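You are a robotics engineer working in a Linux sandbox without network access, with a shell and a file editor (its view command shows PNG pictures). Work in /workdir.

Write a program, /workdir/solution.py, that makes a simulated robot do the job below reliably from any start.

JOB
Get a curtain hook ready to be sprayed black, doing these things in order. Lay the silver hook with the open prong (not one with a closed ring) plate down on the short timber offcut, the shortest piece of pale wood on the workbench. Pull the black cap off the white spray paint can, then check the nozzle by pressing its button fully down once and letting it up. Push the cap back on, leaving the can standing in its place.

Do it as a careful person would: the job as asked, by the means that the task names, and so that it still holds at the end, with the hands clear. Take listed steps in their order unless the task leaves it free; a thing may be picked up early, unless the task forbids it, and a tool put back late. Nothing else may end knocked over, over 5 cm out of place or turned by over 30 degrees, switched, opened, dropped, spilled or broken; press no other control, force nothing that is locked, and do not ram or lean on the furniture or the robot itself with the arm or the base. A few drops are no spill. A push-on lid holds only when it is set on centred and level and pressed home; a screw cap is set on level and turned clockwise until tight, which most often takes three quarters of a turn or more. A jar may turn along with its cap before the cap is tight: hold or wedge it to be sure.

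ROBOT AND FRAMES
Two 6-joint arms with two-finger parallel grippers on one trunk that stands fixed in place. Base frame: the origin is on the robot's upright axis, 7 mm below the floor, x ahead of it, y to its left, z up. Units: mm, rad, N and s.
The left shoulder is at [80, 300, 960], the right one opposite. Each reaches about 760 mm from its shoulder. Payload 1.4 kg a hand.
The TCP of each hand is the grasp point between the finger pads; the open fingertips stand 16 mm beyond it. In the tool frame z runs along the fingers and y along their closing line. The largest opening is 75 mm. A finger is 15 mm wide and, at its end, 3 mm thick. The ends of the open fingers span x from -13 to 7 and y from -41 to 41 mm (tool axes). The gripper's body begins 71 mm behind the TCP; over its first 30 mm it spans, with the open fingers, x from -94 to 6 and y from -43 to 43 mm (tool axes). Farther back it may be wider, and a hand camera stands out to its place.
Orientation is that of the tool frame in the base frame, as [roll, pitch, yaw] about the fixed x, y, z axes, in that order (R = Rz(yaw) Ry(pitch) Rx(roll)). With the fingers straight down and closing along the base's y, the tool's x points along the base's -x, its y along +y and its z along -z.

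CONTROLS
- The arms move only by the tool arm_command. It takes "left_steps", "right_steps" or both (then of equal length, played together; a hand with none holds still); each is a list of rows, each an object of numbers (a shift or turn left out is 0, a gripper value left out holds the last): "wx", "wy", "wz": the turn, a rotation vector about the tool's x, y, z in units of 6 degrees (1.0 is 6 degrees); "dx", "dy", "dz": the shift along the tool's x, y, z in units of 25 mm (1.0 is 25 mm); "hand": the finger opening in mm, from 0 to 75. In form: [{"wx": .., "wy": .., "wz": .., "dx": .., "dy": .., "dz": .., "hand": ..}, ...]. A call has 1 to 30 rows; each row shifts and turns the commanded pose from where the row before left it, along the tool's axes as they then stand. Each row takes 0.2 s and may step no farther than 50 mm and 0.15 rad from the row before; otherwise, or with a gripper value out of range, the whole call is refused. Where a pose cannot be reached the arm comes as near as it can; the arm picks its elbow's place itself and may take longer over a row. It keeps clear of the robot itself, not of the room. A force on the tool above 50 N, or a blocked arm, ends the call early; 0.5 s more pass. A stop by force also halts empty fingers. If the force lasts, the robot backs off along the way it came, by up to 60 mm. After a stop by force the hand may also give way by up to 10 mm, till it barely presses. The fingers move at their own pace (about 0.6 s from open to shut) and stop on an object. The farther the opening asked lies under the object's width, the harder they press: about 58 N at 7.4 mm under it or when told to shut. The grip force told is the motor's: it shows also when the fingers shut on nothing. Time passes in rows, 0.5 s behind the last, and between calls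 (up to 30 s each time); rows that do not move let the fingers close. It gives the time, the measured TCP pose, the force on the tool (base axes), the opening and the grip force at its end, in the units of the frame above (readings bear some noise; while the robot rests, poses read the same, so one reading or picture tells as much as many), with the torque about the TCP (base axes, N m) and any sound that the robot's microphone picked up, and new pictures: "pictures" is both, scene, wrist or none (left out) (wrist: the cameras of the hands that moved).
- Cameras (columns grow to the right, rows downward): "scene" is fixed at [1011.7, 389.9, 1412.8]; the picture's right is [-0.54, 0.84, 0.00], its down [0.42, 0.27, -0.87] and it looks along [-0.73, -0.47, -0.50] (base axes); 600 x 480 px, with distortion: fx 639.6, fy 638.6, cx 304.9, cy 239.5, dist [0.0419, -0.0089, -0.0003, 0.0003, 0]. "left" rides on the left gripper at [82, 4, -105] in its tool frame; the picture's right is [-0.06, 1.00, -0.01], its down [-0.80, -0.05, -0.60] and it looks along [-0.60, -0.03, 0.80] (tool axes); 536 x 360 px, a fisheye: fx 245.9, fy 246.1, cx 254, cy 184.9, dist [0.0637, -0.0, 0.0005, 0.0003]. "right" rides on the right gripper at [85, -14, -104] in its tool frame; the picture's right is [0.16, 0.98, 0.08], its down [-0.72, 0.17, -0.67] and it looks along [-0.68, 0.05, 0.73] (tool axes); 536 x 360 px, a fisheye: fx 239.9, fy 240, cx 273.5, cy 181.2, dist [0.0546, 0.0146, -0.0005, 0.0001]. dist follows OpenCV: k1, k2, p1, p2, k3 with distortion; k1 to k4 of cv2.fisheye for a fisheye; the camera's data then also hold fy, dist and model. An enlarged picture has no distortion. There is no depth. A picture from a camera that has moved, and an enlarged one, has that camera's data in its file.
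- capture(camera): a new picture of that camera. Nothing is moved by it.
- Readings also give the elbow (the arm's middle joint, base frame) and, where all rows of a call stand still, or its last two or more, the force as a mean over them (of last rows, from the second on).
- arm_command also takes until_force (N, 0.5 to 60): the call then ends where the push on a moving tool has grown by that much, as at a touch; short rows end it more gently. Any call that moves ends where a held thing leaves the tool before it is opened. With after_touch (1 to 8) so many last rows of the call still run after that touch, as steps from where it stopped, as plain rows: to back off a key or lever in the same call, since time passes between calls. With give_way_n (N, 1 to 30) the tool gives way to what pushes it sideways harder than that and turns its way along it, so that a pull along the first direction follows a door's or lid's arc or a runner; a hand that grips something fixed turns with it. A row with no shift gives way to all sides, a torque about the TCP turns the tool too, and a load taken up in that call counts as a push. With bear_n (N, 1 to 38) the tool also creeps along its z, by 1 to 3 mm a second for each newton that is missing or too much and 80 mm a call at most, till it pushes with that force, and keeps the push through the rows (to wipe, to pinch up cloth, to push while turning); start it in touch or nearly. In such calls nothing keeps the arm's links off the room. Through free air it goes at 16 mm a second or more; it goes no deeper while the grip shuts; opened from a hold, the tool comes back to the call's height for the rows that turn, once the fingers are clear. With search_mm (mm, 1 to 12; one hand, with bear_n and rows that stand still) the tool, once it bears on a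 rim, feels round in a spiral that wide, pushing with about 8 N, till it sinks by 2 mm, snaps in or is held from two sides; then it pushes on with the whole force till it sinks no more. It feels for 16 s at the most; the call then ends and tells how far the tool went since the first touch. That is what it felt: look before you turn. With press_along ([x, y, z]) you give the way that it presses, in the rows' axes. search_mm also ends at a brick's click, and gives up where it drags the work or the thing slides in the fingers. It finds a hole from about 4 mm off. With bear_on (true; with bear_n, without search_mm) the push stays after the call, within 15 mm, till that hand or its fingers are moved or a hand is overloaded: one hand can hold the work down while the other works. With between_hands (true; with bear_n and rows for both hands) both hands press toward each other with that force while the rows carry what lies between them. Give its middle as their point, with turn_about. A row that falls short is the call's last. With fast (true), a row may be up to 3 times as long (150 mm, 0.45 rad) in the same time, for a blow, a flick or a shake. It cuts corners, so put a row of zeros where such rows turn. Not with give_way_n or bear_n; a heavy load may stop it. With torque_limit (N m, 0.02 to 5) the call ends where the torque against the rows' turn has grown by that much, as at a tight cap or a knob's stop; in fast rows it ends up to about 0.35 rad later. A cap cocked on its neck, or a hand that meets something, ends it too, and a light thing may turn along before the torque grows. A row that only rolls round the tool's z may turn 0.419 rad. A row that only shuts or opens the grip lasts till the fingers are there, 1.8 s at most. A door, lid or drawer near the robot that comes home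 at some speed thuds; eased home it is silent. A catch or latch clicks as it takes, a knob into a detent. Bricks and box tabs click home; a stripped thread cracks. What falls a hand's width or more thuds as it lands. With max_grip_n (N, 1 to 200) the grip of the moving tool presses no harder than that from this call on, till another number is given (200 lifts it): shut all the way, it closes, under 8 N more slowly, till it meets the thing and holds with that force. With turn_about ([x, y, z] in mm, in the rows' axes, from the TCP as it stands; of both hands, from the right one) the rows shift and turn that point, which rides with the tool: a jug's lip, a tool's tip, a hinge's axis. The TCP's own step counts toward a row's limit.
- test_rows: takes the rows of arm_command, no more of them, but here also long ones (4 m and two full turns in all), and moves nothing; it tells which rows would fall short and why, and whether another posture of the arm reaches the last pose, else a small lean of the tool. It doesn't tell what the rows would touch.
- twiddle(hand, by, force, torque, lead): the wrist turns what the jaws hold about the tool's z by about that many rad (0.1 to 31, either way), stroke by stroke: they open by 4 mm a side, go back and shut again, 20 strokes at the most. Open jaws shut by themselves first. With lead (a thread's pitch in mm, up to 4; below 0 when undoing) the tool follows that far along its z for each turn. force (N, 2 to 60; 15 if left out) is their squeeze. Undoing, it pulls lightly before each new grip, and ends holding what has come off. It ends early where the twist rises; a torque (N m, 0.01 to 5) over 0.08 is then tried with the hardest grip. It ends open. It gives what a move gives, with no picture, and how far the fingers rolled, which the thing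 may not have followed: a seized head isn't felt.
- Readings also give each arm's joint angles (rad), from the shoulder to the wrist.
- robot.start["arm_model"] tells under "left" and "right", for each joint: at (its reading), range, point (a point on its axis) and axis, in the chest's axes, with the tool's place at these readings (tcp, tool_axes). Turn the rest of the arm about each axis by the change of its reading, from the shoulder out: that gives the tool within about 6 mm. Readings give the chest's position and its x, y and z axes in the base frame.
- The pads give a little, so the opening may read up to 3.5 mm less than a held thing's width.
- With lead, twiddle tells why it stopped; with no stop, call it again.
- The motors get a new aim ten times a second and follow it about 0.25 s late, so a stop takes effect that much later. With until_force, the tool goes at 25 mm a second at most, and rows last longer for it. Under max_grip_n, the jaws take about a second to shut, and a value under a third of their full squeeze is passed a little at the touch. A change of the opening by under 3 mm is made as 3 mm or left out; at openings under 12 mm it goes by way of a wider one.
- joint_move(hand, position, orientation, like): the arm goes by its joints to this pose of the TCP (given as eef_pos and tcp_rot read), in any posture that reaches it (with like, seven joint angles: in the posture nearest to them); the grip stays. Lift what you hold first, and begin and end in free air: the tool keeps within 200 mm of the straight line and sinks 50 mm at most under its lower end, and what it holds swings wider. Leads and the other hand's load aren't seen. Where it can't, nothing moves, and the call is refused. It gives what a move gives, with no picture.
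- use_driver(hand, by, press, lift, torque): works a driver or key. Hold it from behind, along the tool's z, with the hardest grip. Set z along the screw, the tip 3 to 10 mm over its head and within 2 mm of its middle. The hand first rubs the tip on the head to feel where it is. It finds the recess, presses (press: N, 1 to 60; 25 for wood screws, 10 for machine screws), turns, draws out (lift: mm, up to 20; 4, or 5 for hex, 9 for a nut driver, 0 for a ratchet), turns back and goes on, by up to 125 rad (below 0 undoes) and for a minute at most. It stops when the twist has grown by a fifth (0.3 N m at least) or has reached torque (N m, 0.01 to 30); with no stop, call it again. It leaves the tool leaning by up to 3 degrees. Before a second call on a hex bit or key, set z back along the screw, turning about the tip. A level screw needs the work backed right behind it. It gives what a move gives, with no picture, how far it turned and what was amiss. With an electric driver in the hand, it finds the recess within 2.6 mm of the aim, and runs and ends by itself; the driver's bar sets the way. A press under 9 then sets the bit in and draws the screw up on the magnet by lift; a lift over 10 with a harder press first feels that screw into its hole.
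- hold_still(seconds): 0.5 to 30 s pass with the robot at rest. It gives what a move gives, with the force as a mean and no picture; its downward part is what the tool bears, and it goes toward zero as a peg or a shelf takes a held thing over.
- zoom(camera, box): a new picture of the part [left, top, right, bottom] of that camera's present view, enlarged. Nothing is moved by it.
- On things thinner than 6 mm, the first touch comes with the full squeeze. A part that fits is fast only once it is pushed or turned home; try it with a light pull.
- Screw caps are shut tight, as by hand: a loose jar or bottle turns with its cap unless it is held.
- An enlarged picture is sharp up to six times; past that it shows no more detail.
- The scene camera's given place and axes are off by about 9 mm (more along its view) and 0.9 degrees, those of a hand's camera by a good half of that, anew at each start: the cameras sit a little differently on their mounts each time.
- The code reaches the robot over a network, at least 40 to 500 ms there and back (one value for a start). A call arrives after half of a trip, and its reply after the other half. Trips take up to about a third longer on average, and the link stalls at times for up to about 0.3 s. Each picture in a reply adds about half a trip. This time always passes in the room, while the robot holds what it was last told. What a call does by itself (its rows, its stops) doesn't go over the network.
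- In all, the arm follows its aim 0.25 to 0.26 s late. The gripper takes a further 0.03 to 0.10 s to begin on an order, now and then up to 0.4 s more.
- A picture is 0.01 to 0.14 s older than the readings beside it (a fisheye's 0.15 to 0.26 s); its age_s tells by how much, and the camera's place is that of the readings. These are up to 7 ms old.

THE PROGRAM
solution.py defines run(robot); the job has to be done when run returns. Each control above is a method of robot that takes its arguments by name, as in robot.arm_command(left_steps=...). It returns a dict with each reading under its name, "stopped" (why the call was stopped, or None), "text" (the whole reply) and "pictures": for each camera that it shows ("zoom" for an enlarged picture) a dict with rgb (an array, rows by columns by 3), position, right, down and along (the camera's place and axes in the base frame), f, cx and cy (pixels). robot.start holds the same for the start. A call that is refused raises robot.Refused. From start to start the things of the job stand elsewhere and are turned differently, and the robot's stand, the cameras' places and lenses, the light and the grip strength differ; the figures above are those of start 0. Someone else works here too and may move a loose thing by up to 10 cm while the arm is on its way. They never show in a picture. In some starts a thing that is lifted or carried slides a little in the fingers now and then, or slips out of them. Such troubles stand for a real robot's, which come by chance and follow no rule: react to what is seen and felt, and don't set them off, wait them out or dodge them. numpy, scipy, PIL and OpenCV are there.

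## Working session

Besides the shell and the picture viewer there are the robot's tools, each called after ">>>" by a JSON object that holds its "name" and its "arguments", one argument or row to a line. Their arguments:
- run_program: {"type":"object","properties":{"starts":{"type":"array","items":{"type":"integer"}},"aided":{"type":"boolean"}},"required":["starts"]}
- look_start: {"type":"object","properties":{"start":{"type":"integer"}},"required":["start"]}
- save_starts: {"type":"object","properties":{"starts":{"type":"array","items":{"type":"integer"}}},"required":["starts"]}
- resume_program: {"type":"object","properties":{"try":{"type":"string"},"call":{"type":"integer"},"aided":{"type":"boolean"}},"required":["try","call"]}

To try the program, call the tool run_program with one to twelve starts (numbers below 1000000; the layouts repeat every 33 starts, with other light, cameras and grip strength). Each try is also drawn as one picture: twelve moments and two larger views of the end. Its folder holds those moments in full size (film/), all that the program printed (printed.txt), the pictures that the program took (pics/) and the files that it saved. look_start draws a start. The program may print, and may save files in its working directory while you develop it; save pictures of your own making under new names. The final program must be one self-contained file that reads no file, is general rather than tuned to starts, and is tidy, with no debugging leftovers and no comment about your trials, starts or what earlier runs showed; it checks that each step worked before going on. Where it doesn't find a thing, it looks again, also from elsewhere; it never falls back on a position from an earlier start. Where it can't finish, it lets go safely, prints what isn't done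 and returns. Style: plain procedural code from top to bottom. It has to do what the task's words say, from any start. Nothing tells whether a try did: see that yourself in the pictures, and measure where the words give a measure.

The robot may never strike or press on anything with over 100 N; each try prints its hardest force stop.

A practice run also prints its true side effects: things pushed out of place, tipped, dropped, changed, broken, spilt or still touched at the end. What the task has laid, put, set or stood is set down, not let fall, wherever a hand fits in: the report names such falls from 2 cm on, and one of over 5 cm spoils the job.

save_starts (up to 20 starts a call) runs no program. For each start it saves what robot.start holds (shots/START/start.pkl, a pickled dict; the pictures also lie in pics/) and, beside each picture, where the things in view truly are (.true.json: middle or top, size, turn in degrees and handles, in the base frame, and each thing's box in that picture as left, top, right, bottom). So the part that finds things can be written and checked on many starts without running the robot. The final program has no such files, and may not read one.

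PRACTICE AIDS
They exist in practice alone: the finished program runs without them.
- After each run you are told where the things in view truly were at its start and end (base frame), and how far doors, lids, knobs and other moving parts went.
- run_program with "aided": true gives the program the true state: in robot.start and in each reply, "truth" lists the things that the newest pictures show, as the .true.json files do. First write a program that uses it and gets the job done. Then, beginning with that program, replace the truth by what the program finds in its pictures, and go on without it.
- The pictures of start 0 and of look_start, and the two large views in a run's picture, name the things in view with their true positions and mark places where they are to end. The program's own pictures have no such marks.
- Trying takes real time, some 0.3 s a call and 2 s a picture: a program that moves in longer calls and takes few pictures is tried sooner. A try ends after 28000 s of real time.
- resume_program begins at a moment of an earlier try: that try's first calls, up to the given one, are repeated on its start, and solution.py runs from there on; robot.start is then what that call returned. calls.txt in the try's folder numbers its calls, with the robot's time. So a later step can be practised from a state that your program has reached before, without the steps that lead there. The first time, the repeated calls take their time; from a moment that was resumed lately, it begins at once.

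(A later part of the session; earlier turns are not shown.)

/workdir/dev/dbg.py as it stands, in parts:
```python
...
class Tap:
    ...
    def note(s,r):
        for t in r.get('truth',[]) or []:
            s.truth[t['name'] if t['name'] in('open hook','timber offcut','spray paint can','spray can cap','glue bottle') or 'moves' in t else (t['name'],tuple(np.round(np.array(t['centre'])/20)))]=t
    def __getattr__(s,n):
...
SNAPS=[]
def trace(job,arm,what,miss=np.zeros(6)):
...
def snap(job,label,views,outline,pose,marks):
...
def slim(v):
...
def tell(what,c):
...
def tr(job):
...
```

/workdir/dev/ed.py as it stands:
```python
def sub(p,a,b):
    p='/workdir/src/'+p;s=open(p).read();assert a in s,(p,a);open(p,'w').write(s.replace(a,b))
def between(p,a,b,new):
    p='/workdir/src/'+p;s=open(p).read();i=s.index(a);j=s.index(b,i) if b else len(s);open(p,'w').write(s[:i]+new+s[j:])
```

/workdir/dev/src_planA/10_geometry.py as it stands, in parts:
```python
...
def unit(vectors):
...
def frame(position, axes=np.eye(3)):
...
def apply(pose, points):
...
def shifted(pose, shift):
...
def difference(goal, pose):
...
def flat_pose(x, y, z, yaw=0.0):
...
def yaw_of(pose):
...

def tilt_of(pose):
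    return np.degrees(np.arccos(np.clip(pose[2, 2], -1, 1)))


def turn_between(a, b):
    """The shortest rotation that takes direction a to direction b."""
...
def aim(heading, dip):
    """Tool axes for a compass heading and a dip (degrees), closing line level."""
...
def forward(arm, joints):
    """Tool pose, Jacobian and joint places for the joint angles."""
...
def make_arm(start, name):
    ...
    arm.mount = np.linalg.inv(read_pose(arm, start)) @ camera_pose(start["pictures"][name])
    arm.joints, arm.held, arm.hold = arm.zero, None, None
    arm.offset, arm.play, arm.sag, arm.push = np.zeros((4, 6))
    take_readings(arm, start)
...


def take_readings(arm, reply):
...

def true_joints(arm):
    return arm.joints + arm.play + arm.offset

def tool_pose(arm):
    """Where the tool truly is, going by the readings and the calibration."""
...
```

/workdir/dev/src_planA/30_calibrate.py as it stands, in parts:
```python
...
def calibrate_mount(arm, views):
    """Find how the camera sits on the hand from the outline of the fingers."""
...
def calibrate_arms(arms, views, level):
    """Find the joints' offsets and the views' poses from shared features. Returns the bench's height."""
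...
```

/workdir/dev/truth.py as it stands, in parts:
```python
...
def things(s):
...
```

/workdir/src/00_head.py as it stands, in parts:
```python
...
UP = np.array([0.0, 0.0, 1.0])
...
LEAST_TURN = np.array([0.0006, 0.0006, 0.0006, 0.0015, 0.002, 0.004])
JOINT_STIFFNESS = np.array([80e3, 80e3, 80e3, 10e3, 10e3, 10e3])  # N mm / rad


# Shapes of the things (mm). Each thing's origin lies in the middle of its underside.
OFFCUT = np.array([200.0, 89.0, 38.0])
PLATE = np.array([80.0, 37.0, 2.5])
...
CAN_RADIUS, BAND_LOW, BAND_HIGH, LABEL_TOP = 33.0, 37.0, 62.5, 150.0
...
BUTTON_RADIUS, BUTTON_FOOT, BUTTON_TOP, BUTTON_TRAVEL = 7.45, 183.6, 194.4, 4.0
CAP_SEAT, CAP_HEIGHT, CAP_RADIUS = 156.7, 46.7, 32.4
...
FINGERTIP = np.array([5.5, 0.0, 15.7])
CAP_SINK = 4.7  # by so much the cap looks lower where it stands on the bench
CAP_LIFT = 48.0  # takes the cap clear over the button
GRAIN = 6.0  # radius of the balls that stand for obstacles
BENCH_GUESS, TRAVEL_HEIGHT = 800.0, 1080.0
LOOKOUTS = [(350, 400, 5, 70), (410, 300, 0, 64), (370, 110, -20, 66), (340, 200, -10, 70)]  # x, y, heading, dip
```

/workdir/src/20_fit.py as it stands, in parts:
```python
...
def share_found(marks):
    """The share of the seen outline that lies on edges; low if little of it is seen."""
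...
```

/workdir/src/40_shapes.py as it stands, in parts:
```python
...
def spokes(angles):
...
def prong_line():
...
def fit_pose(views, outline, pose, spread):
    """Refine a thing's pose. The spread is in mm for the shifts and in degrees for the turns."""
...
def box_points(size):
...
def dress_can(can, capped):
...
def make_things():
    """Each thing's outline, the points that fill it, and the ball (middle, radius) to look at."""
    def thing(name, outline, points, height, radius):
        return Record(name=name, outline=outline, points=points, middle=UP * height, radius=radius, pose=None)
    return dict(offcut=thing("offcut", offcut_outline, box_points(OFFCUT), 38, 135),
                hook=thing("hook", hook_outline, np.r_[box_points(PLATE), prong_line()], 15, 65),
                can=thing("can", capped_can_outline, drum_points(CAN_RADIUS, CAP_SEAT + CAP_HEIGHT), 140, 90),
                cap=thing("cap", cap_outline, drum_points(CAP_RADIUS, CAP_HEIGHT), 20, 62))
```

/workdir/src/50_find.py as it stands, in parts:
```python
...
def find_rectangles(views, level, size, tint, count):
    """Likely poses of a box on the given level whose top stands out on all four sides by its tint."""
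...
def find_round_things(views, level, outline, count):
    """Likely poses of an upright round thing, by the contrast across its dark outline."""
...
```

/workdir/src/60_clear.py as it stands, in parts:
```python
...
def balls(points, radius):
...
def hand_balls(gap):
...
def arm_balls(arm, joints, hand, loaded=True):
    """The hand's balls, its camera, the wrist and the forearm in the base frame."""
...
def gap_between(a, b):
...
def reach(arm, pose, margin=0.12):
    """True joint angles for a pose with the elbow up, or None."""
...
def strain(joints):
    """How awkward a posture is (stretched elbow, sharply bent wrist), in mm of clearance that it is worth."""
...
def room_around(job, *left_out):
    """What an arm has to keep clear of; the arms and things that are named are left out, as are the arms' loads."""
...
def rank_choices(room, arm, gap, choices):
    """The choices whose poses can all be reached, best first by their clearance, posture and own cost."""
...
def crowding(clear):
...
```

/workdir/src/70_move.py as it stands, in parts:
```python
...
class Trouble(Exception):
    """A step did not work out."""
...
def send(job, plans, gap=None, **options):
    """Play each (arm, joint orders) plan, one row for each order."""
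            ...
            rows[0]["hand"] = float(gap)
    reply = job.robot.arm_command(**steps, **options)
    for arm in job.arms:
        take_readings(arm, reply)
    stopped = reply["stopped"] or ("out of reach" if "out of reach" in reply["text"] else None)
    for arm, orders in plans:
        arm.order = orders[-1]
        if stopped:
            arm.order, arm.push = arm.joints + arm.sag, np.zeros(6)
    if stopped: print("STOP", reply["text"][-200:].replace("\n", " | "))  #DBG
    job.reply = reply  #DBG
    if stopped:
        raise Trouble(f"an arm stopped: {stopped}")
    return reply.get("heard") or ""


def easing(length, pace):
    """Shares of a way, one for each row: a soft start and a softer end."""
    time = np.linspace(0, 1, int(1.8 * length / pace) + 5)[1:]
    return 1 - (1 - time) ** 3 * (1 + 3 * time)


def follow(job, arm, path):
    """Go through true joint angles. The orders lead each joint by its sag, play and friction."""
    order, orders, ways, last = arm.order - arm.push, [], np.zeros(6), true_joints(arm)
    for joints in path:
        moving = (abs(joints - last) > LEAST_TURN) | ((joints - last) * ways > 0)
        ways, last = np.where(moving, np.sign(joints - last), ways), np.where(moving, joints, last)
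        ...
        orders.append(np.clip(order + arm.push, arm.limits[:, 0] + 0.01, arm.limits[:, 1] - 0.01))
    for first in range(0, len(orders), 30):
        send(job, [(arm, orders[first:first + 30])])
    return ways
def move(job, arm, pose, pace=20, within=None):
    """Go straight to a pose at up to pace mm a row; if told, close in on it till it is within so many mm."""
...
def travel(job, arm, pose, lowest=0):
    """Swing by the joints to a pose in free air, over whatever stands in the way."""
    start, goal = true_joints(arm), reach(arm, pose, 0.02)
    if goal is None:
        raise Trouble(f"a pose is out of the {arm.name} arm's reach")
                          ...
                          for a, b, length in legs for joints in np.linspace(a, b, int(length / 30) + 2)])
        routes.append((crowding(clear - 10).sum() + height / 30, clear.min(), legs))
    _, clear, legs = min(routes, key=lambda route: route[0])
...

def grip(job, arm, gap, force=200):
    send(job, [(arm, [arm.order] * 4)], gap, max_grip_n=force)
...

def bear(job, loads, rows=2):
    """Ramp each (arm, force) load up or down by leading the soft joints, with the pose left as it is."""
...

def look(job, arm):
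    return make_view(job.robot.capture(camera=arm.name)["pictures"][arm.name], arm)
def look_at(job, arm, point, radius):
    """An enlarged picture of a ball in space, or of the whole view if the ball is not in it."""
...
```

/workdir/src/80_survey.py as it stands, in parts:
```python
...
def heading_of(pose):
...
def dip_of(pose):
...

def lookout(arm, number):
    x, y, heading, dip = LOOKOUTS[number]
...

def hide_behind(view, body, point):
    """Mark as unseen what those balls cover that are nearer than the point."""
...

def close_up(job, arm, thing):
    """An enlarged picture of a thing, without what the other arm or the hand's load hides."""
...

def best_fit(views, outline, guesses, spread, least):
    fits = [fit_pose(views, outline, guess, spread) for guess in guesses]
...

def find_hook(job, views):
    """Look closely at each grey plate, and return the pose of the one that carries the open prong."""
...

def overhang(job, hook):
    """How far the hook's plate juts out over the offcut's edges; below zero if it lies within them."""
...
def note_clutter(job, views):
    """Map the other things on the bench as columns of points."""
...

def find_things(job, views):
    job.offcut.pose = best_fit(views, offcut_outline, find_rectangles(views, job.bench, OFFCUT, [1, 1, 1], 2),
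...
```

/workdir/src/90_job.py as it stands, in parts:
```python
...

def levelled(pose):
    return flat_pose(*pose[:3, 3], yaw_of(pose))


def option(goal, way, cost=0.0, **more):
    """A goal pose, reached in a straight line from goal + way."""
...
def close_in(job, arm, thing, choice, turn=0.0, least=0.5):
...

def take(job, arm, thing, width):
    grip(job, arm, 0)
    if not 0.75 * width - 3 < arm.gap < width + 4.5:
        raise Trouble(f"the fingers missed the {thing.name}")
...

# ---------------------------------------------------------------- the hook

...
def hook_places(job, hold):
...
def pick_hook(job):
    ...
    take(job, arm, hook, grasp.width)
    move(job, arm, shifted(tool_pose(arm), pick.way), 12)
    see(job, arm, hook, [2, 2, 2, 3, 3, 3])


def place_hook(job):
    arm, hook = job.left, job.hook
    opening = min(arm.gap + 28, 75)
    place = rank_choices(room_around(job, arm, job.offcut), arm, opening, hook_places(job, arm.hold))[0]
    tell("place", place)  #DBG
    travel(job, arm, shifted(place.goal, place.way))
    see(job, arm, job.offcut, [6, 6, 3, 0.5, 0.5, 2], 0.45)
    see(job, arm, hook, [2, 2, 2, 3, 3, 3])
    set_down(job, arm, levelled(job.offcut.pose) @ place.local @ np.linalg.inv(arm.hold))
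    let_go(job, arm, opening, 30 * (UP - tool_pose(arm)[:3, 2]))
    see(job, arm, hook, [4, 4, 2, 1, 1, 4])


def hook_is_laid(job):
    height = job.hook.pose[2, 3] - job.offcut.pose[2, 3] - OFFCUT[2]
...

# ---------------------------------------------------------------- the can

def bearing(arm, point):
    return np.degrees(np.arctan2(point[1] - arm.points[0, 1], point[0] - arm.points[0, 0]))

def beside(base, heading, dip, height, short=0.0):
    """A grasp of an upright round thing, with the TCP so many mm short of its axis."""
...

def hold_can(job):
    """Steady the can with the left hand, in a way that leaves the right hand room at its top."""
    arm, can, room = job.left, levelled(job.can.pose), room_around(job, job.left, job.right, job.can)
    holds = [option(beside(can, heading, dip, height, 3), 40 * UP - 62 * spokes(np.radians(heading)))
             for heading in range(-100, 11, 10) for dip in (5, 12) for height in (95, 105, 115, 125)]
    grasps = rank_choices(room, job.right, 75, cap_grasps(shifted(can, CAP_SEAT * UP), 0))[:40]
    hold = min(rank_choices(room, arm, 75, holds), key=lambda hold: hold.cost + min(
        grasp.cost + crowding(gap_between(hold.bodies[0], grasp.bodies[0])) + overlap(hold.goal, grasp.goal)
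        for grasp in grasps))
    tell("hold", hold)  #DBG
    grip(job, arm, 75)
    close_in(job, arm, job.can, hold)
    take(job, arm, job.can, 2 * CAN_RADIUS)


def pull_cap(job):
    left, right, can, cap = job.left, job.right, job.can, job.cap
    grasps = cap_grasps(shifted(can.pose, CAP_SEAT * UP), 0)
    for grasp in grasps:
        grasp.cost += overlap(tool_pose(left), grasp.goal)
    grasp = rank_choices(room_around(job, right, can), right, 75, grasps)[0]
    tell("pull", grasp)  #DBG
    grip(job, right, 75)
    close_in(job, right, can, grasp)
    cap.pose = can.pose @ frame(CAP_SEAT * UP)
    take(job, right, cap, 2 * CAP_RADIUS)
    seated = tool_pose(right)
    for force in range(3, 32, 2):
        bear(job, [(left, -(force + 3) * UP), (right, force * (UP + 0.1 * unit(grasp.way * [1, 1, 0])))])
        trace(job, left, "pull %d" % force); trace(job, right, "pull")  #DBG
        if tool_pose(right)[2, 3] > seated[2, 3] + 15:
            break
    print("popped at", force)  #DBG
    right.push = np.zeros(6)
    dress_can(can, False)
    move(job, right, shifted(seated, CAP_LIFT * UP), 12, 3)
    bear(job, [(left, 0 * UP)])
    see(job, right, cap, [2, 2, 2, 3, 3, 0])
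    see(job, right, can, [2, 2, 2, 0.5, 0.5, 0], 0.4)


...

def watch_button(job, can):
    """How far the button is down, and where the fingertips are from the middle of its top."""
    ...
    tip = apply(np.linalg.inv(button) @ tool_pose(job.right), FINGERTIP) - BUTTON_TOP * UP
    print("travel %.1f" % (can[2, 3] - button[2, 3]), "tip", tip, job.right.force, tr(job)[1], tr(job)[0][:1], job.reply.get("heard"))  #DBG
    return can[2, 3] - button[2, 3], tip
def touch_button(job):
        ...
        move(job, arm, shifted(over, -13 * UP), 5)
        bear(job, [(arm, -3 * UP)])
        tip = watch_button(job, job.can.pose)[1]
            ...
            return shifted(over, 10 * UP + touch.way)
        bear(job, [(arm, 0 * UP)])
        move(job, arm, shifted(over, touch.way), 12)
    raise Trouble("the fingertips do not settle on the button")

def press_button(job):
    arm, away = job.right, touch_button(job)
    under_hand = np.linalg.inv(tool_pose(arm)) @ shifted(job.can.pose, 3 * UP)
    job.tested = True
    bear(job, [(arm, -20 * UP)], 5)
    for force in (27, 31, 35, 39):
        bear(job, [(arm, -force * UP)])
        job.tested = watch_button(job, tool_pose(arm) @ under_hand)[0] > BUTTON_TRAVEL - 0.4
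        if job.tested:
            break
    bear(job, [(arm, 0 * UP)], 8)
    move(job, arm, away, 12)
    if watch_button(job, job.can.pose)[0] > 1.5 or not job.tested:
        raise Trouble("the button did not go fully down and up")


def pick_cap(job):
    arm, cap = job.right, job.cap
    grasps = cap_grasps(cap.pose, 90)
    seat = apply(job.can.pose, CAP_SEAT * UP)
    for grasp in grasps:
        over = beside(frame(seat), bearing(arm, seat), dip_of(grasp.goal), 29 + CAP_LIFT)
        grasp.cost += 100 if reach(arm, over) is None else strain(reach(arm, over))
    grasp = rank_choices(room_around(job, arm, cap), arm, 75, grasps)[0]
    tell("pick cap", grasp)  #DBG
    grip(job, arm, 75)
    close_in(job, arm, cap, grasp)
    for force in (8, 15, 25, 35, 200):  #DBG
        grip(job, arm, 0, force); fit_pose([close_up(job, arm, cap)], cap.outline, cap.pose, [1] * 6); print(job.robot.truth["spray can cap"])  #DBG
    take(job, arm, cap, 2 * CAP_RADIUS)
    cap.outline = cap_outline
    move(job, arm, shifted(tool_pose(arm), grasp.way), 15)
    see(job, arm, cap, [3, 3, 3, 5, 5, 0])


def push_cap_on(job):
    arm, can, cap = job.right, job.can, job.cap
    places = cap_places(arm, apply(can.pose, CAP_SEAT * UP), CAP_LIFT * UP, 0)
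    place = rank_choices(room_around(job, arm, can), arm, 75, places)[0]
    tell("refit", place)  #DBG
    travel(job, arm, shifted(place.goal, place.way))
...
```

>>> {"name": "resume_program", "arguments": {
  "try": "017_start7",
  "call": 151,
  "aided": true
}}

```text
start 7: the program ran to its end; ended at 362 s after 4 calls; force stops 1, the hardest at 50 N; side effects: none; picture: runs/023_start7/film.png
truly, at the start (base frame, mm): open hook middle [489.0, 254.0, 829.0], turned 126.0 degrees; timber offcut middle [529.0, 53.0, 825.0], turned -156.0 degrees; spray paint can middle [650.0, -119.0, 896.0], turned -83.0 degrees; glue bottle middle [610.0, 386.0, 894.0], turned 167.0 degrees; long driver bit middle [706.0, -246.0, 854.0], turned -115.0 degrees; ring hook middle [704.0, 260.0, 817.0], turned -22.0 degrees; hook ring middle [712.0, 281.0, 812.0], turned to -7.0 degrees (shut -7.0, open 187.0); spray can cap middle [650.0, -119.0, 989.0], turned -83.0 degrees; pilot bit middle [723.0, -210.0, 864.0], turned -115.0 degrees; bit block middle [723.0, -210.0, 823.0], turned -115.0 degrees; ring hook middle [723.0, 152.0, 817.0], turned -136.0 degrees; hook ring middle [739.0, 136.0, 812.0], turned to -7.0 degrees (shut -7.0, open 187.0); wood screw middle [705.0, 55.0, 809.0], turned 10.0 degrees; drill battery middle [809.0, -274.0, 836.0], turned -37.0 degrees; wood screw middle [774.0, 93.0, 809.0], turned 136.0 degrees; two-by-four middle [697.0, 626.0, 825.0], turned -84.0 degrees
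truly, at the end (base frame, mm): open hook middle [528.0, 52.0, 867.0], turned -156.0 degrees; timber offcut middle [528.0, 54.0, 825.0], turned -156.0 degrees; spray paint can middle [665.0, -115.0, 896.0], turned -83.0 degrees; spray button middle [665.0, -115.0, 996.0], slid to -0.0 (shut 0.0, open 4.0); spray can cap middle [514.0, -235.0, 827.0], turned -100.0 degrees; long driver bit middle [706.0, -246.0, 854.0], turned -115.0 degrees; bit block middle [723.0, -210.0, 823.0], turned -115.0 degrees; pilot bit middle [723.0, -210.0, 864.0], turned -115.0 degrees; drill battery middle [781.0, -23.0, 836.0], turned -79.0 degrees; glue bottle middle [610.0, 386.0, 894.0], turned 167.0 degrees; drill battery middle [809.0, -274.0, 836.0], turned -37.0 degrees; blue cordless drill middle [791.0, -21.0, 973.0], turned -79.0 degrees; wood screw middle [774.0, 93.0, 809.0], turned 136.0 degrees; blue drill direction switch middle [807.0, -23.0, 1004.0], slid to 5.0 (shut -5.0, open 5.0); hook ring middle [739.0, 136.0, 812.0], turned to -7.0 degrees (shut -7.0, open 187.0); ring hook middle [723.0, 152.0, 817.0], turned -136.0 degrees
truly, parts that move: hook ring turns from -7 (shut) to 187 (open) degrees: -7 at the start, -7 to -7 on the way, -7 at the end; hook ring turns from -7 (shut) to 187 (open) degrees: -7 at the start, -7 to -7 on the way, -7 at the end; spray button slides from 0 (shut) to 4 (open) mm: 2.6 at the start, -0 to 3 on the way, -0 at the end; blue drill direction switch slides from -5 (shut) to 5 (open) mm: 5 at the start, 5 to 5 on the way, 5 at the end; blue drill speed switch slides from 0 (shut) to 13 (open) mm: 0 at the start, 0 to 0 on the way, 0 at the end; blue drill trigger slides from 0 (shut) to 9 (open) mm: -0 at the start, -0 to -0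 on the way, -0 at the end; blue drill clutch collar turns from 0 (shut) to 300 (open) degrees: 120 at the start, 120 to 120 on the way, 120 at the end; hook ring turns from -7 (shut) to 187 (open) degrees: -7 at the start, -7 to -7 on the way, -7 at the end
357.0 [637.2, -121.8, 1004.6] [-2.8, -0.3, 17.9] .0001, 1.0]] [([652.0, -119.0, 896.0], None), ([652.0, -119.0, 993.0], 3.0)]
358.6 [539.2, -152.5, 847.4] [-4.5, -1.2, -2.3]  [([665.0, -115.0, 896.0], None), ([665.0, -115.0, 996.0], -0.0)]
360.1 [537.9, -152.1, 848.4] [11.2, 2.7, -1.0]  [([665.0, -115.0, 896.0], None), ([665.0, -115.0, 996.0], -0.0)]
361.5 [485.7, -169.8, 822.7] [0.2, -0.3, -0.1] tops so far: 1, the hardest at 50 N
stopped in row 3 (right hand): the force on the tool passed its limit at 50 N (the readings are from after the stop); the commanded pose is now the measured one [([665.0, -115.0, 896.0], None), ([665.0, -115.0, 996.0], -0.0)]
```

```bash
cd /workdir; cp -r src dev/src_before_recovery; cat src/30_calibrate.py | head -60; cd dev; python3 - <<'E'
from lib import *
import glob
print(sorted({(t['name'],t.get('tilt')) for d in glob.glob('/workdir/shots/*') for t in (lambda x: x.values() if isinstance(x,dict) else x)(things(int(d.split('/')[-1]))) if t['name'] in('open hook','timber offcut','spray paint can')}))
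E
```

```text
# ---------------------------------------------------------------- calibration

def fingers_outline(gap):
    parts = []
    for side in (-1, 1):
        corners = (np.array(FINGER_OUTLINE) + [0, gap / 2, 0]) * [1, side, 1]
        inward = [[0, -side, 0]] * 2 + [[0, 0, -1]] + [[0, side, 0]] * 3
        parts += [line_outline(a, b, way, DARK, count)
                  for a, b, way, count in zip(corners, corners[1:], inward, (10, 16, 2, 6, 12, 8))]
    return np.vstack(parts)


def calibrate_mount(arm, views):
    """Find how the camera sits on the hand from the outline of the fingers."""
    given, fingers = arm.mount, fingers_outline(views[0].gap)
    for view in views:
        view.clear[3:-3, 3:-3] = 1
    change, marks = fit_outline(views, lambda v, view: placed(view.pose @ np.linalg.inv(nudged(given, v)), fingers),
                                [4, 4, 5, 0.006, 0.006, 0.006])
    if share_found(marks) > 0.5:
        arm.mount = nudged(given, change)
    for view in views:
        view.pose, view.clear = forward(arm, view.joints + arm.offset)[0] @ arm.mount, clear_pixels(view)
    return share_found(marks) > 0.5


def local_contrast(image, valid, width):
    """The image less its local mean, scaled by its local spread."""
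    def blur(values):
        return cv2.GaussianBlur(values * valid, (0, 0), width) / (cv2.GaussianBlur(valid, (0, 0), width) + 1e-6)
    detail = image - blur(image)
    return valid * detail / np.sqrt(blur(detail ** 2) + 0.02 ** 2)


def match_features(views, level):
    """Rows (view, other view, ray, other ray) of features that two views share.

    They are sought in the pictures as taken, and in the pictures laid flat at the given level."""
    floor = grid(np.arange(280, 1000, 1.5), np.arange(-680, 800, 1.5), [level])[:, :, 0]
    sift, matches = cv2.SIFT_create(1500, contrastThreshold=0.02), []
    for laid_flat in (False, True):
        features = []
        for view in views:
            height, width = view.clear.shape
            pixels = project(view, floor) if laid_flat else grid(range(height), range(width))[..., ::-1]
            valid = (sample(view.clear, pixels) > 0.99).astype(np.float32)
            image = local_contrast(sample(view.log.mean(2), pixels), valid, 10)
            keys, codes = sift.detectAndCompute(np.clip(128 + 45 * image, 0, 255).astype(np.uint8),
                                                cv2.erode(valid.astype(np.uint8), np.ones((7, 7))))
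            spots = sample(pixels.astype(np.float32), np.array([key.pt for key in keys]))
            features.append((pixel_rays(view, spots), codes))
        for i, (rays, codes) in enumerate(features):
            for j, (other_rays, other_codes) in enumerate(features[:i]):
                matches += [np.r_[i, j, rays[best.queryIdx], other_rays[best.trainIdx]]
                            for best, second in cv2.BFMatcher().knnMatch(codes, other_codes, 2)
                            if best.distance < 0.72 * second.distance]
    return np.array(matches)


def cross_rays(poses, matches):
[('open hook', 0), ('spray paint can', 0), ('timber offcut', 0)]
```

```bash
cd /workdir/dev && python3 - <<'E'
from ed import *
sub('00_head.py','''JOINT_STIFFNESS = np.array([80e3, 80e3, 80e3, 10e3, 10e3, 10e3])  # N mm / rad
''','''JOINT_STIFFNESS = np.array([80e3, 80e3, 80e3, 10e3, 10e3, 10e3])  # N mm / rad
MOST_LEAD = 0.65  # rad by which the order may lead the tool before the arm counts as blocked
PRESS_REACH = 510.0  # within this distance of its upright axis an arm can press down steeply
''')
between('70_move.py','    reply = job.robot.arm_command(','def easing','''    reply = job.robot.arm_command(**steps, **options)
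    for arm in job.arms:
        take_readings(arm, reply)
    job.heard = reply.get("heard") or ""
    stopped = reply["stopped"] or ("out of reach" if "out of reach" in reply["text"] else None)
    for arm, orders in plans:
        arm.order = orders[-1]
        if stopped:
            arm.order, arm.push, arm.adrift = arm.joints + arm.sag, np.zeros(6), True
    if stopped: print("STOP", reply["text"][-200:].replace("\\n", " | "))  #DBG
    job.reply = reply  #DBG
    if stopped:
        raise Trouble(f"an arm stopped: {stopped}")


def renew_order(job, arm):
    """Rows only say how the order changes, so after a stop it has to be given anew in full."""
    pose = forward(arm, arm.order)[0]
    take_readings(arm, job.robot.joint_move(
        hand=arm.name, position=pose[:3, 3].tolist(), like=np.insert(arm.order, 2, 0).tolist(),
        orientation=Rotation.from_matrix(pose[:3, :3]).as_euler("xyz").tolist()))
    arm.adrift = False


''')
sub('70_move.py','''    for first in range(0, len(orders), 30):
''','''    orders = ramp(arm.order, orders[0])[:-1] + orders
    for first in range(0, len(orders), 30):
''')
sub('70_move.py','''def follow(job''','''def ramp(order, end, rows=1):
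    return list(np.linspace(order, end, max(rows, int(abs(end - order).sum() / 0.05) + 1) + 1)[1:])


def follow(job''')
sub('70_move.py','''    start, goal = true_joints(arm), reach(arm, pose, 0.02)
''','''    if arm.adrift:
        renew_order(job, arm)
    start, goal = true_joints(arm), reach(arm, pose, 0.02)
''')
between('70_move.py','        routes.append((crowding','def grip','''        if not legs or clear.min() > min(clear[0], clear[-1], 0) - 3:
            routes.append((crowding(clear - 10).sum() + height / 30, legs))
            routes[-1] += (clear.min(initial=99),)  #DBG
    if not routes:
        raise Trouble(f"the {arm.name} arm has no clear way to go")
    legs = min(routes, key=lambda route: route[0])[1]
    print("   travel clear %.0f legs %d" % (min(routes, key=lambda route: route[0])[2], len(legs)))  #DBG
    arm.away = None
    follow(job, arm, [start] + [a + share * (b - a) for a, b, length in legs for share in easing(length, 38)])
    arm.away = pose
    trace(job, arm, "travel", difference(pose, tool_pose(arm)))  #DBG


''')
between('70_move.py','def bear(','def look(','''def give(arm):
    """How far the joints yield to a newton along x, y and z, at the held thing or else at the fingertips."""
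    pose, jacobian, _ = forward(arm, true_joints(arm))
    lever = np.zeros(3) if arm.held else pose[:3, :3] @ FINGERTIP
    return (jacobian[:3].T + np.cross(jacobian[3:].T, lever)) / JOINT_STIFFNESS[:, None]


def firmest(arm):
    """The most that the arm is to press down with in its posture."""
    return min(MOST_LEAD / np.linalg.norm(forward(arm, true_joints(arm))[1][3:] @ give(arm) @ UP), 42)


def bear(job, *loads):
    """Ramp each (arm, force) load up or down by leading the soft joints, with the pose left as it is."""
    ends = []
    for arm, force in loads:
        push = give(arm) @ force
        ends.append((arm, arm.order + push - arm.push))
        arm.push = push
    rows = max(2, *(len(ramp(arm.order, end)) for arm, end in ends))
    send(job, [(arm, ramp(arm.order, end, rows)) for arm, end in ends])


''')

# ---- survey
between('80_survey.py','def lookout(','def hide_behind','''def lookout(arm, number=0):
    x, y, heading, dip = LOOKOUTS[number]
    return frame([x, arm.side * y, TRAVEL_HEIGHT], aim(arm.side * heading, dip))


def calibrate(job):
    """Raise both hands, take pictures from the lookouts and calibrate by them."""
    views, close_ups = [], []
    for arm in job.arms:
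        (x, y, z), heading = tool_pose(arm)[:3, 3], heading_of(tool_pose(arm))
        if z < TRAVEL_HEIGHT - 50:
            move(job, arm, frame([x, y, max(z, 950)], aim(heading, 86)))
            views.append(look(job, arm))
            move(job, arm, frame([x, y, TRAVEL_HEIGHT - 20], aim(heading, 60 if x > 450 else 72)))
    for arm in job.arms:
        for number in range(len(LOOKOUTS)):
            move(job, arm, shifted(lookout(arm, number), job.aside), 40)
            views.append(look(job, arm))
            if number % 2 == 0:
                close_ups.append(look_at(job, arm, apply(tool_pose(arm), [0, 0, -5]), 70))
        if not calibrate_mount(arm, [view for view in close_ups + views if view.arm is arm]):
            raise Trouble(f"the {arm.name} camera does not show its fingers")
    job.bench, job.calibrated = calibrate_arms(job.arms, views, BENCH_GUESS), True
    return views


def survey(job):
    """Pictures of the bench from the lookouts of both hands."""
    views = []
    for arm in job.arms:
        for number in range(len(LOOKOUTS)):
            move(job, arm, shifted(lookout(arm, number), job.aside), 40)
            views.append(unhidden(job, look(job, arm), apply(tool_pose(arm), [0, 0, 400])))
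    return views


''')
between('80_survey.py','def close_up(','def best_fit','''def unhidden(job, view, point, thing=None):
    """The view without what the other arm or the hand's load hides of the thing at the point."""
    arm, other = view.arm, job.arms[1 - view.arm.index]
    hide_behind(view, arm_balls(other, true_joints(other), hand_balls(other.gap), other.held is not thing), point)
    if arm.held and arm.held is not thing:
        hide_behind(view, balls(apply(tool_pose(arm) @ arm.hold, arm.held.points), GRAIN), point)
    return view


def close_up(job, arm, thing, pose):
    middle = apply(pose, thing.middle)
    return unhidden(job, look_at(job, arm, middle, thing.radius), middle, thing)


def see(job, arm, thing, spread, least=0.5):
    """Look closely at a thing and correct its pose, which is known within the spread (mm and degrees)."""
    if arm.held is thing:
        if not grips(arm):
            raise Trouble(f"the {thing.name} has slipped out of the fingers")
        thing.pose = tool_pose(arm) @ arm.hold
    view = close_up(job, arm, thing, thing.pose)
    pose, marks = fit_pose([view], thing.outline, thing.pose, spread)
    if share_found(marks) < 0.7:
        wider = fit_pose([view], thing.outline, thing.pose, 3 * np.array(spread))
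        if share_found(wider[1]) > share_found(marks) + 0.12:
            pose, marks = wider
            print("wider", thing.name)  #DBG
    snap(job, thing.name, [view], thing.outline, pose, marks)  #DBG
    if share_found(marks) < least:
        raise Trouble(f"the {thing.name} is not where it should be")
    thing.pose = pose
    if arm.held is thing:
        arm.hold = np.linalg.inv(tool_pose(arm)) @ pose
    return pose


''')
between('80_survey.py','def find_hook','def overhang','''def last_seen(thing):
    return [] if thing.pose is None else [levelled(thing.pose)]


def find_can(job, views):
    """Find the can, and see whether its cap is on."""
    can = job.can
    guesses = find_round_things(views, job.bench, can.outline, 3) + last_seen(can)
    can.pose = best_fit(views, can.outline, guesses, [5, 5, 1, 0.3, 0.3, 0], 0.5)
    if can.pose is None:
        can.pose = best_fit(views, body_outline, guesses, [5, 5, 1, 0.3, 0.3, 0], 0.55)
    if can.pose is not None and job.right.held is not job.cap:
        seat = shifted(can.pose, CAP_SEAT * UP)
        dress_can(can, best_fit(views, cap_outline, [seat], [2, 2, 2, 2, 2, 0], 0.45) is not None)


def find_cap(job, views):
    guesses = find_round_things(views, job.bench - CAP_SINK, parked_cap_outline, 4) + last_seen(job.cap)
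    job.cap.outline = parked_cap_outline
    return best_fit(views, parked_cap_outline, guesses, [5, 5, 1, 0.3, 0.3, 0], 0.55)


def find_hook(job, views):
    """Look closely at each grey plate, and return the pose of the one that carries the open prong."""
    plates = last_seen(job.hook) + find_rectangles(views, job.bench, PLATE, [-1, 0, 1], 8)
    plates += [plate for plate in find_rectangles(views, job.bench + OFFCUT[2], PLATE, [-1.3, -0.3, 0.7], 4)
               if overhang(job, plate) < 45]
    for plate in plates:
        view = close_up(job, job.left, job.hook, plate)
        plate = best_fit([view], plate_outline, [plate], [4, 4, 2, 0.3, 0.3, 4], 0.5)
        for turn in (0, np.pi) if plate is not None else ():
            pose, marks = fit_pose([view], hook_outline, plate @ flat_pose(0, 0, 0, turn), [1, 1, 2, 0.5, 0.5, 1])
            prong = marks[:, -2 * len(prong_line()):]
            snap(job, "prong%d" % (100 * share_found(prong)), [view], hook_outline, pose, marks)  #DBG
            if min(share_found(marks), share_found(prong)) > 0.62:
                return pose
    return None


''')
between('80_survey.py','def find_things',None,'''def find_things(job):
    """Find all things of the job that are not in a hand, and what stands around them."""
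    views = survey(job) if job.calibrated else calibrate(job)
    keep_views(job, views)  #DBG
    job.offcut.pose = best_fit(views, offcut_outline, find_rectangles(views, job.bench, OFFCUT, [1, 1, 1], 2),
                               [5, 5, 1, 0.3, 0.3, 3], 0.5)
    find_can(job, views)
    if not job.left.held and job.offcut.pose is not None:
        job.hook.pose = find_hook(job, views)
    if not job.right.held:
        job.cap.pose = None if job.can.capped else find_cap(job, views)
    note_clutter(job, views)
    for thing in [job.offcut, job.hook, job.can] + [job.cap] * (not job.can.capped):
        if thing.pose is None:
            raise Trouble(f"the {thing.name} is not to be seen")
    travel(job, job.right, lookout(job.right))
''')
sub('40_shapes.py','np.r_[box_points(PLATE), prong_line()], 15, 65)','np.r_[box_points(PLATE), prong_line()], 15, 72)')
sub('10_geometry.py','''def tilt_of''','''def levelled(pose):
    return flat_pose(*pose[:3, 3], yaw_of(pose))


def tilt_of''')
sub('10_geometry.py','''    arm.joints, arm.held, arm.hold = arm.zero, None, None
''','''    arm.joints, arm.held, arm.away, arm.carrying, arm.adrift = arm.zero, None, None, False, False
''')
sub('10_geometry.py','''def true_joints''','''def grips(arm):
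    """Whether the fingers stand about as far apart as the thing they took is wide."""
    return 0.75 * arm.width - 2.5 < arm.gap < arm.width + 5


def true_joints''')

# ---- job
between('90_job.py','def levelled','def option','')
between('90_job.py','def take(','# ---------------------------------------------------------------- the hook','''def take(job, arm, thing, width, force=200):
    arm.opening, arm.width, arm.held, arm.hold = round(arm.gap), width, thing, np.linalg.inv(tool_pose(arm)) @ thing.pose
    grip(job, arm, 0, force)
    if not grips(arm):
        raise Trouble(f"the fingers missed the {thing.name}")
    arm.hold = np.linalg.inv(tool_pose(arm)) @ thing.pose


def let_go(job, arm, way):
    grip(job, arm, min(arm.opening, 75))
    arm.held, arm.carrying, arm.away = None, False, shifted(tool_pose(arm), way)
    move(job, arm, arm.away, 12)


def lift(job, arm, goal):
    arm.carrying, arm.away = True, goal
    move(job, arm, goal, 12, 3)
    see(job, arm, arm.held, arm.held.play)


def set_down(job, arm, goal):
    """Lower the held thing till it rests on something."""
    move(job, arm, shifted(goal, 10 * UP), 12, 2.5)
    for depth in (3, 8, 13, 18):
        move(job, arm, shifted(goal, -depth * UP), 8)
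        if not grips(arm):
            break
        if tool_pose(arm)[2, 3] > goal[2, 3] - depth + 4.5:
            move(job, arm, shifted(tool_pose(arm), -UP), 8)
            arm.held.pose = tool_pose(arm) @ arm.hold
            return
    raise Trouble(f"the {arm.held.name} does not come to rest")


def bearing(arm, point):
    return np.degrees(np.arctan2(point[1] - arm.points[0, 1], point[0] - arm.points[0, 0]))


def upright_at(arm, point, way, cost):
    """Ways to bring the held thing upright to a point."""
    turn = bearing(arm, point) - heading_of(np.linalg.inv(arm.hold))
    return [option(flat_pose(*point, np.radians(turn + aside)) @ np.linalg.inv(arm.hold), way, cost + abs(aside) / 15)
            for aside in range(-45, 46, 15)]


def put_aside(job, arm, watch=True):
    """Stand the held thing on a bare spot of the bench."""
    thing, places = arm.held, []
    level = job.bench - CAP_SINK * (thing is job.cap)
    for x, y, free in job.spots[job.spots[:, 2] > 48]:
        distance = np.linalg.norm([x, y] - tool_pose(arm)[:2, 3])
        if distance < 420 and arm.side * y > -100:
            way = 140 * UP - 30 * spokes(np.radians(bearing(arm, [x, y])))
            places += upright_at(arm, [x, y, level], way, max(85 - free, 0) / 3 + distance / 50)[::3]
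    place = rank_choices(room_around(job, arm), arm, arm.opening, places)[0]
    tell("park", place)  #DBG
    spot = (place.goal @ arm.hold)[:3, 3]
    travel(job, arm, shifted(place.goal, place.way))
    move(job, arm, shifted(place.goal, 0.25 * place.way))
    if watch:
        see(job, arm, thing, thing.play)
    set_down(job, arm, flat_pose(*spot, yaw_of(tool_pose(arm) @ arm.hold)) @ np.linalg.inv(arm.hold))
    let_go(job, arm, place.way)


''')
sub('90_job.py','''    move(job, arm, shifted(tool_pose(arm), pick.way), 12)
    see(job, arm, hook, [2, 2, 2, 3, 3, 3])
''','''    lift(job, arm, shifted(tool_pose(arm), pick.way))
''')
between('90_job.py','def place_hook','def hook_is_laid','''def place_hook(job):
    arm, hook = job.left, job.hook
    place = rank_choices(room_around(job, arm, job.offcut), arm, arm.opening, hook_places(job, arm.hold))[0]
    tell("place", place)  #DBG
    travel(job, arm, shifted(place.goal, place.way))
    see(job, arm, hook, hook.play)
    see(job, arm, job.offcut, [6, 6, 3, 0.5, 0.5, 2])
    set_down(job, arm, levelled(job.offcut.pose) @ place.local @ np.linalg.inv(arm.hold))
    let_go(job, arm, 30 * (UP - tool_pose(arm)[:3, 2]))
    see(job, arm, hook, [4, 4, 2, 1, 1, 4])


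''')
between('90_job.py','# ---------------------------------------------------------------- the can','def beside','''# ---------------------------------------------------------------- the can

''')
between('90_job.py','def hold_can','def watch_button','''def hold_can(job):
    """Take the can with the left hand, in a way that leaves the right hand room at its top."""
    arm, can, room = job.left, levelled(job.can.pose), room_around(job, job.left, job.right, job.can)
    holds = [option(beside(can, heading, dip, height, 3), 40 * UP - 62 * spokes(np.radians(heading)))
             for heading in range(-100, 11, 10) for dip in (5, 12) for height in (95, 105, 115, 125)]
    if job.sealed:
        for hold in holds:
            hold.poses += [shifted(pose, job.home - can[:3, 3]) for pose in hold.poses]
        hold = rank_choices(room, arm, 75, holds)[0]
    else:
        grasps = rank_choices(room, job.right, 75, cap_grasps(shifted(can, CAP_SEAT * UP), 0))[:40]
        hold = min(rank_choices(room, arm, 75, holds), key=lambda hold: hold.cost + min(
            grasp.cost + crowding(gap_between(hold.bodies[0], grasp.bodies[0])) + overlap(hold.goal, grasp.goal)
            for grasp in grasps))
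    tell("hold", hold)  #DBG
    travel(job, job.right, lookout(job.right))
    grip(job, arm, 75)
    close_in(job, arm, job.can, hold)
    take(job, arm, job.can, 2 * CAN_RADIUS)


def carry_can(job, shift):
    """Take the can's weight, carry it just above the bench and hand the weight back."""
    arm, start = job.left, tool_pose(job.left)
    for force in np.arange(1, 9, 0.5):
        bear(job, (arm, force * UP))
        trace(job, arm, "weigh %.1f" % force)  #DBG
        if tool_pose(arm)[2, 3] > start[2, 3] + 5:
            break
    move(job, arm, shifted(start, 10 * UP), 6)
    move(job, arm, shifted(start, shift + 10 * UP), 10, 2.5)
    move(job, arm, shifted(start, shift), 5)
    bear(job, (arm, 0 * UP))
    trace(job, arm, "down")  #DBG
    see(job, arm, job.can, [3, 3, 3, 2, 2, 0], 0.4)


def bring_can_near(job):
    """If the can stands too far off to be pressed steeply, move it to a nearer bare spot for the time being."""
    arm, place, axis = job.left, job.can.pose[:3, 3], job.right.points[0, :2]
    if np.linalg.norm(place[:2] - axis) < PRESS_REACH + 20:
        return
    choices = []
    for x, y, free in job.spots[job.spots[:, 2] > 38]:
        shift = np.array([x - place[0], y - place[1], 0])
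        if np.linalg.norm([x, y] - axis) < PRESS_REACH and np.linalg.norm(shift) < 220:
            choices.append(option(shifted(tool_pose(arm), shift), -shift, np.linalg.norm(shift) / 8 + max(55 - free, 0) / 3))
    shift = -rank_choices(room_around(job, arm), arm, 75, choices)[0].way
    print("shift can", shift)  #DBG
    job.home = place if job.home is None else job.home
    carry_can(job, shift)


def take_seated_cap(job):
    arm, grasps = job.right, cap_grasps(shifted(job.can.pose, CAP_SEAT * UP), 0)
    for grasp in grasps if job.left.held else ():
        grasp.cost += overlap(tool_pose(job.left), grasp.goal)
    grasp = rank_choices(room_around(job, arm, job.can), arm, 75, grasps)[0]
    tell("pull", grasp)  #DBG
    grip(job, arm, 75)
    close_in(job, arm, job.can, grasp)
    job.cap.pose, job.cap.outline = job.can.pose @ frame(CAP_SEAT * UP), cap_outline
    take(job, arm, job.cap, 2 * CAP_RADIUS)


def release_can(job):
    let_go(job, job.left, 40 * UP - 62 * spokes(np.radians(heading_of(tool_pose(job.left)))))
    travel(job, job.left, lookout(job.left))


def pull_cap(job):
    left, right = job.left, job.right
    hold_can(job)
    bring_can_near(job)
    take_seated_cap(job)
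    seated, most = tool_pose(right), firmest(left)
    for force in np.arange(3, most + 9, 1.5):
        bear(job, (left, -min(force + 1, most) * UP), (right, force * (UP - 0.1 * unit(seated[:3, 2] * [1, 1, 0]))))
        trace(job, left, "pull %.1f" % force); trace(job, right, "pull")  #DBG
        if "pop" in job.heard or tool_pose(right)[2, 3] > seated[2, 3] + 20:
            break
    print("popped at", force, job.heard, "most %.0f" % most)  #DBG
    if "pop" not in job.heard:
        raise Trouble("the cap does not come off")
    dress_can(job.can, False)
    right.push = np.zeros(6)
    lift(job, right, shifted(seated, CAP_LIFT * UP))
    bear(job, (left, 0 * UP))
    see(job, right, job.can, [2, 2, 2, 0.5, 0.5, 0], 0.4)
    release_can(job)


def park_cap(job):
    put_aside(job, job.right)
    job.cap.outline = parked_cap_outline
    see(job, job.right, job.cap, [3, 3, 2, 1, 1, 0])


def put_can_back(job):
    hold_can(job)
    carry_can(job, (job.home - job.can.pose[:3, 3]) * [1, 1, 0])
    job.home = None
    release_can(job)


''')
sub('90_job.py','''    grip(job, arm, 0)
    for _ in range(4):''','''    grip(job, arm, 0)
    for _ in range(4):''')
sub('90_job.py','bear(job, [(arm, -3 * UP)])','bear(job, (arm, -3 * UP))')
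sub('90_job.py','''        bear(job, [(arm, 0 * UP)])
        move(job, arm, shifted(over, touch.way), 12)''','''        bear(job, (arm, 0 * UP))
        move(job, arm, shifted(over, touch.way), 12)''')
between('90_job.py','def press_button',None,'''def press_button(job):
    """Press harder, step by step, till the button is seen to be fully down; then let it up."""
    travel(job, job.left, lookout(job.left))
    arm, away = job.right, touch_button(job)
    under_hand, most = np.linalg.inv(tool_pose(arm)) @ shifted(job.can.pose, 3 * UP), firmest(arm)
    for force in np.r_[np.arange(20, most - 1, 4), most]:
        bear(job, (arm, -force * UP))
        depth = watch_button(job, tool_pose(arm) @ under_hand)[0]
        print("  at %.0f of %.0f N" % (force, most))  #DBG
        if job.tested:
            break
        job.tested = depth > BUTTON_TRAVEL - 0.7
    bear(job, (arm, 0 * UP))
    move(job, arm, away, 12)
    if watch_button(job, job.can.pose)[0] > 1.5 or not job.tested:
        raise Trouble("the button did not go fully down and up")


def pick_cap(job):
    arm, cap = job.right, job.cap
    grasps = cap_grasps(cap.pose, 90)
    seat = apply(job.can.pose, CAP_SEAT * UP)
    for grasp in grasps:
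        over = reach(arm, beside(frame(seat), bearing(arm, seat), dip_of(grasp.goal), 29 + CAP_LIFT))
        grasp.cost += 100 if over is None else strain(over)
    grasp = rank_choices(room_around(job, arm, cap), arm, 75, grasps)[0]
    tell("pick cap", grasp)  #DBG
    grip(job, arm, 75)
    close_in(job, arm, cap, grasp)
    take(job, arm, cap, 2 * CAP_RADIUS, 28)
    cap.outline = cap_outline
    lift(job, arm, shifted(tool_pose(arm), grasp.way))


def set_cap_on(job):
    """Lower the cap over the button, centred and level, till it rests on the can."""
    arm, can, cap = job.right, job.can, job.cap
    places = upright_at(arm, apply(can.pose, CAP_SEAT * UP), CAP_LIFT * UP, 0)
    place = rank_choices(room_around(job, arm, can), arm, 75, places)[0]
    tell("refit", place)  #DBG
    travel(job, arm, shifted(place.goal, place.way))
    for doubt, height in ((5, 42), (2, 26), (2, 13), (2, 6), (2, 0)):
        see(job, arm, cap, [3, 3, 3, doubt, doubt, 0])
        see(job, arm, can, [doubt, doubt, doubt, 0.3, 0.3, 0], 0.3)
        print("   rel", cap.pose[:3, 3] - apply(can.pose, CAP_SEAT * UP), tr(job))  #DBG
        goal = frame(apply(can.pose, (CAP_SEAT + height) * UP), turn_between(cap.pose[:3, 2], UP) @ cap.pose[:3, :3])
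        move(job, arm, goal @ np.linalg.inv(arm.hold), 10, 1.2 if height else None)
    grip(job, arm, 0)


def push_cap_on(job):
    arm = job.right
    travel(job, job.left, lookout(job.left))
    if arm.held:
        set_cap_on(job)
    else:
        take_seated_cap(job)
    for force in np.r_[np.arange(3, firmest(arm) - 1, 3), firmest(arm)]:
        bear(job, (arm, -force * UP))
        trace(job, arm, "push %d" % force)  #DBG
        if "snap" in job.heard:
            break
    else:
        raise Trouble("the cap does not snap on")
    print("snapped at %.0f of %.0f" % (force, firmest(arm)))  #DBG
    job.cap.pose, job.sealed, arm.carrying = None, True, False
    dress_can(job.can, True)
    bear(job, (arm, 0 * UP))
    let_go(job, arm, -55 * tool_pose(arm)[:3, 2])
    see(job, arm, job.can, [2, 2, 2, 0.5, 0.5, 0])


# ---------------------------------------------------------------- the whole job

def next_step(job):
    if not hook_is_laid(job):
        return place_hook if job.left.held else pick_hook
    if not job.tested:
        return pull_cap if job.can.capped else park_cap if job.right.held else press_button
    if not (job.sealed and job.can.capped):
        return push_cap_on if job.right.held or job.can.capped else pick_cap
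    return None if job.home is None else put_can_back


def back_off(job):
    """Stop pressing, let go of all that is not being carried, and raise both hands."""
    bear(job, *[(arm, 0 * UP) for arm in job.arms])
    for arm in (job.right, job.left):
        if arm.held is job.can:
            release_can(job)
        if arm.held and not (arm.carrying and grips(arm)):
            grip(job, arm, min(arm.opening, 75))
            arm.held, arm.carrying = None, False
        if arm.away is not None:
            away, arm.away = arm.away, None
            move(job, arm, away, 12)
        travel(job, arm, lookout(arm), 260)
        if not arm.held:
            grip(job, arm, 75)


def run(robot):
    left, right, things = make_arm(robot.start, "left"), make_arm(robot.start, "right"), make_things()
    job = Record(robot=robot, left=left, right=right, arms=[left, right], things=list(things.values()), **things,
                 calibrated=False, tested=False, sealed=False, home=None)
    dress_can(job.can, True)
    for attempt in range(5):
        job.aside = 25 * min(attempt, 1) * spokes(2.4 * attempt)
        try:
            if job.calibrated:
                back_off(job)
            find_things(job)
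            while next_step(job):
                print("STEP", next_step(job).__name__, end=" ", flush=True); print(file=None)  #DBG
                next_step(job)(job)
            for arm in job.arms:
                travel(job, arm, lookout(arm, 3))
            see(job, left, job.hook, [4, 4, 2, 1, 1, 3])
            see(job, right, job.can, [4, 4, 2, 0.5, 0.5, 0])
            print("The hook lies on the offcut; the can is tested and capped again.")
            return
        except (Trouble, robot.Refused) as trouble:
            print(f"Trouble: {trouble}.")
''')
sub('40_shapes.py','''    def thing(name, outline, points, height, radius):
        return Record(name=name, outline=outline, points=points, middle=UP * height, radius=radius, pose=None)''','''    def thing(name, outline, points, height, radius, play=None):
        return Record(name=name, outline=outline, points=points, middle=UP * height, radius=radius, play=play, pose=None)''')
sub('40_shapes.py','prong_line()], 15, 72)','prong_line()], 15, 72, [2, 2, 2, 3, 3, 3])')
sub('40_shapes.py','CAP_HEIGHT), 20, 62)','CAP_HEIGHT), 20, 62, [3, 3, 3, 4, 4, 0])')
sub('90_job.py','''print("STEP", next_step(job).__name__, end=" ", flush=True); print(file=None)  #DBG''','''print("   STEP", next_step(job).__name__)  #DBG''')
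sub('90_job.py','''    print("travel %.1f" %''','''    print(" travel %.1f" %''')
s=open('dbg.py').read()
s+='''def keep_views(job,views):
    SNAPS.append(('survey',[slim(v) for v in views],job.bench));print('   fit',len(SNAPS)-1,'survey bench %.1f'%job.bench)
'''
s=s.replace('''        for t in r.get('truth',[]) or []:
''','''        if r.get('heard') and r['heard'] not in('pop','click','snap'): print('HEARD',r['heard'],len(s.log)-1)
        for t in r.get('truth',[]) or []:
            o=s.truth.get(t['name'])
            if o and (np.linalg.norm(np.subtract(o['centre'],t['centre']))>6 or abs(o.get('tilt',0)-t.get('tilt',0))>4): print('   TRUE',len(s.log)-1,t['name'],t['centre'],t.get('yaw'),t.get('tilt'))
''')
s=s.replace("[-700:]","[-600:]")
open('dbg.py','w').write(s)
E
cd .. && dev/build.sh
```

```text
(no output)
```

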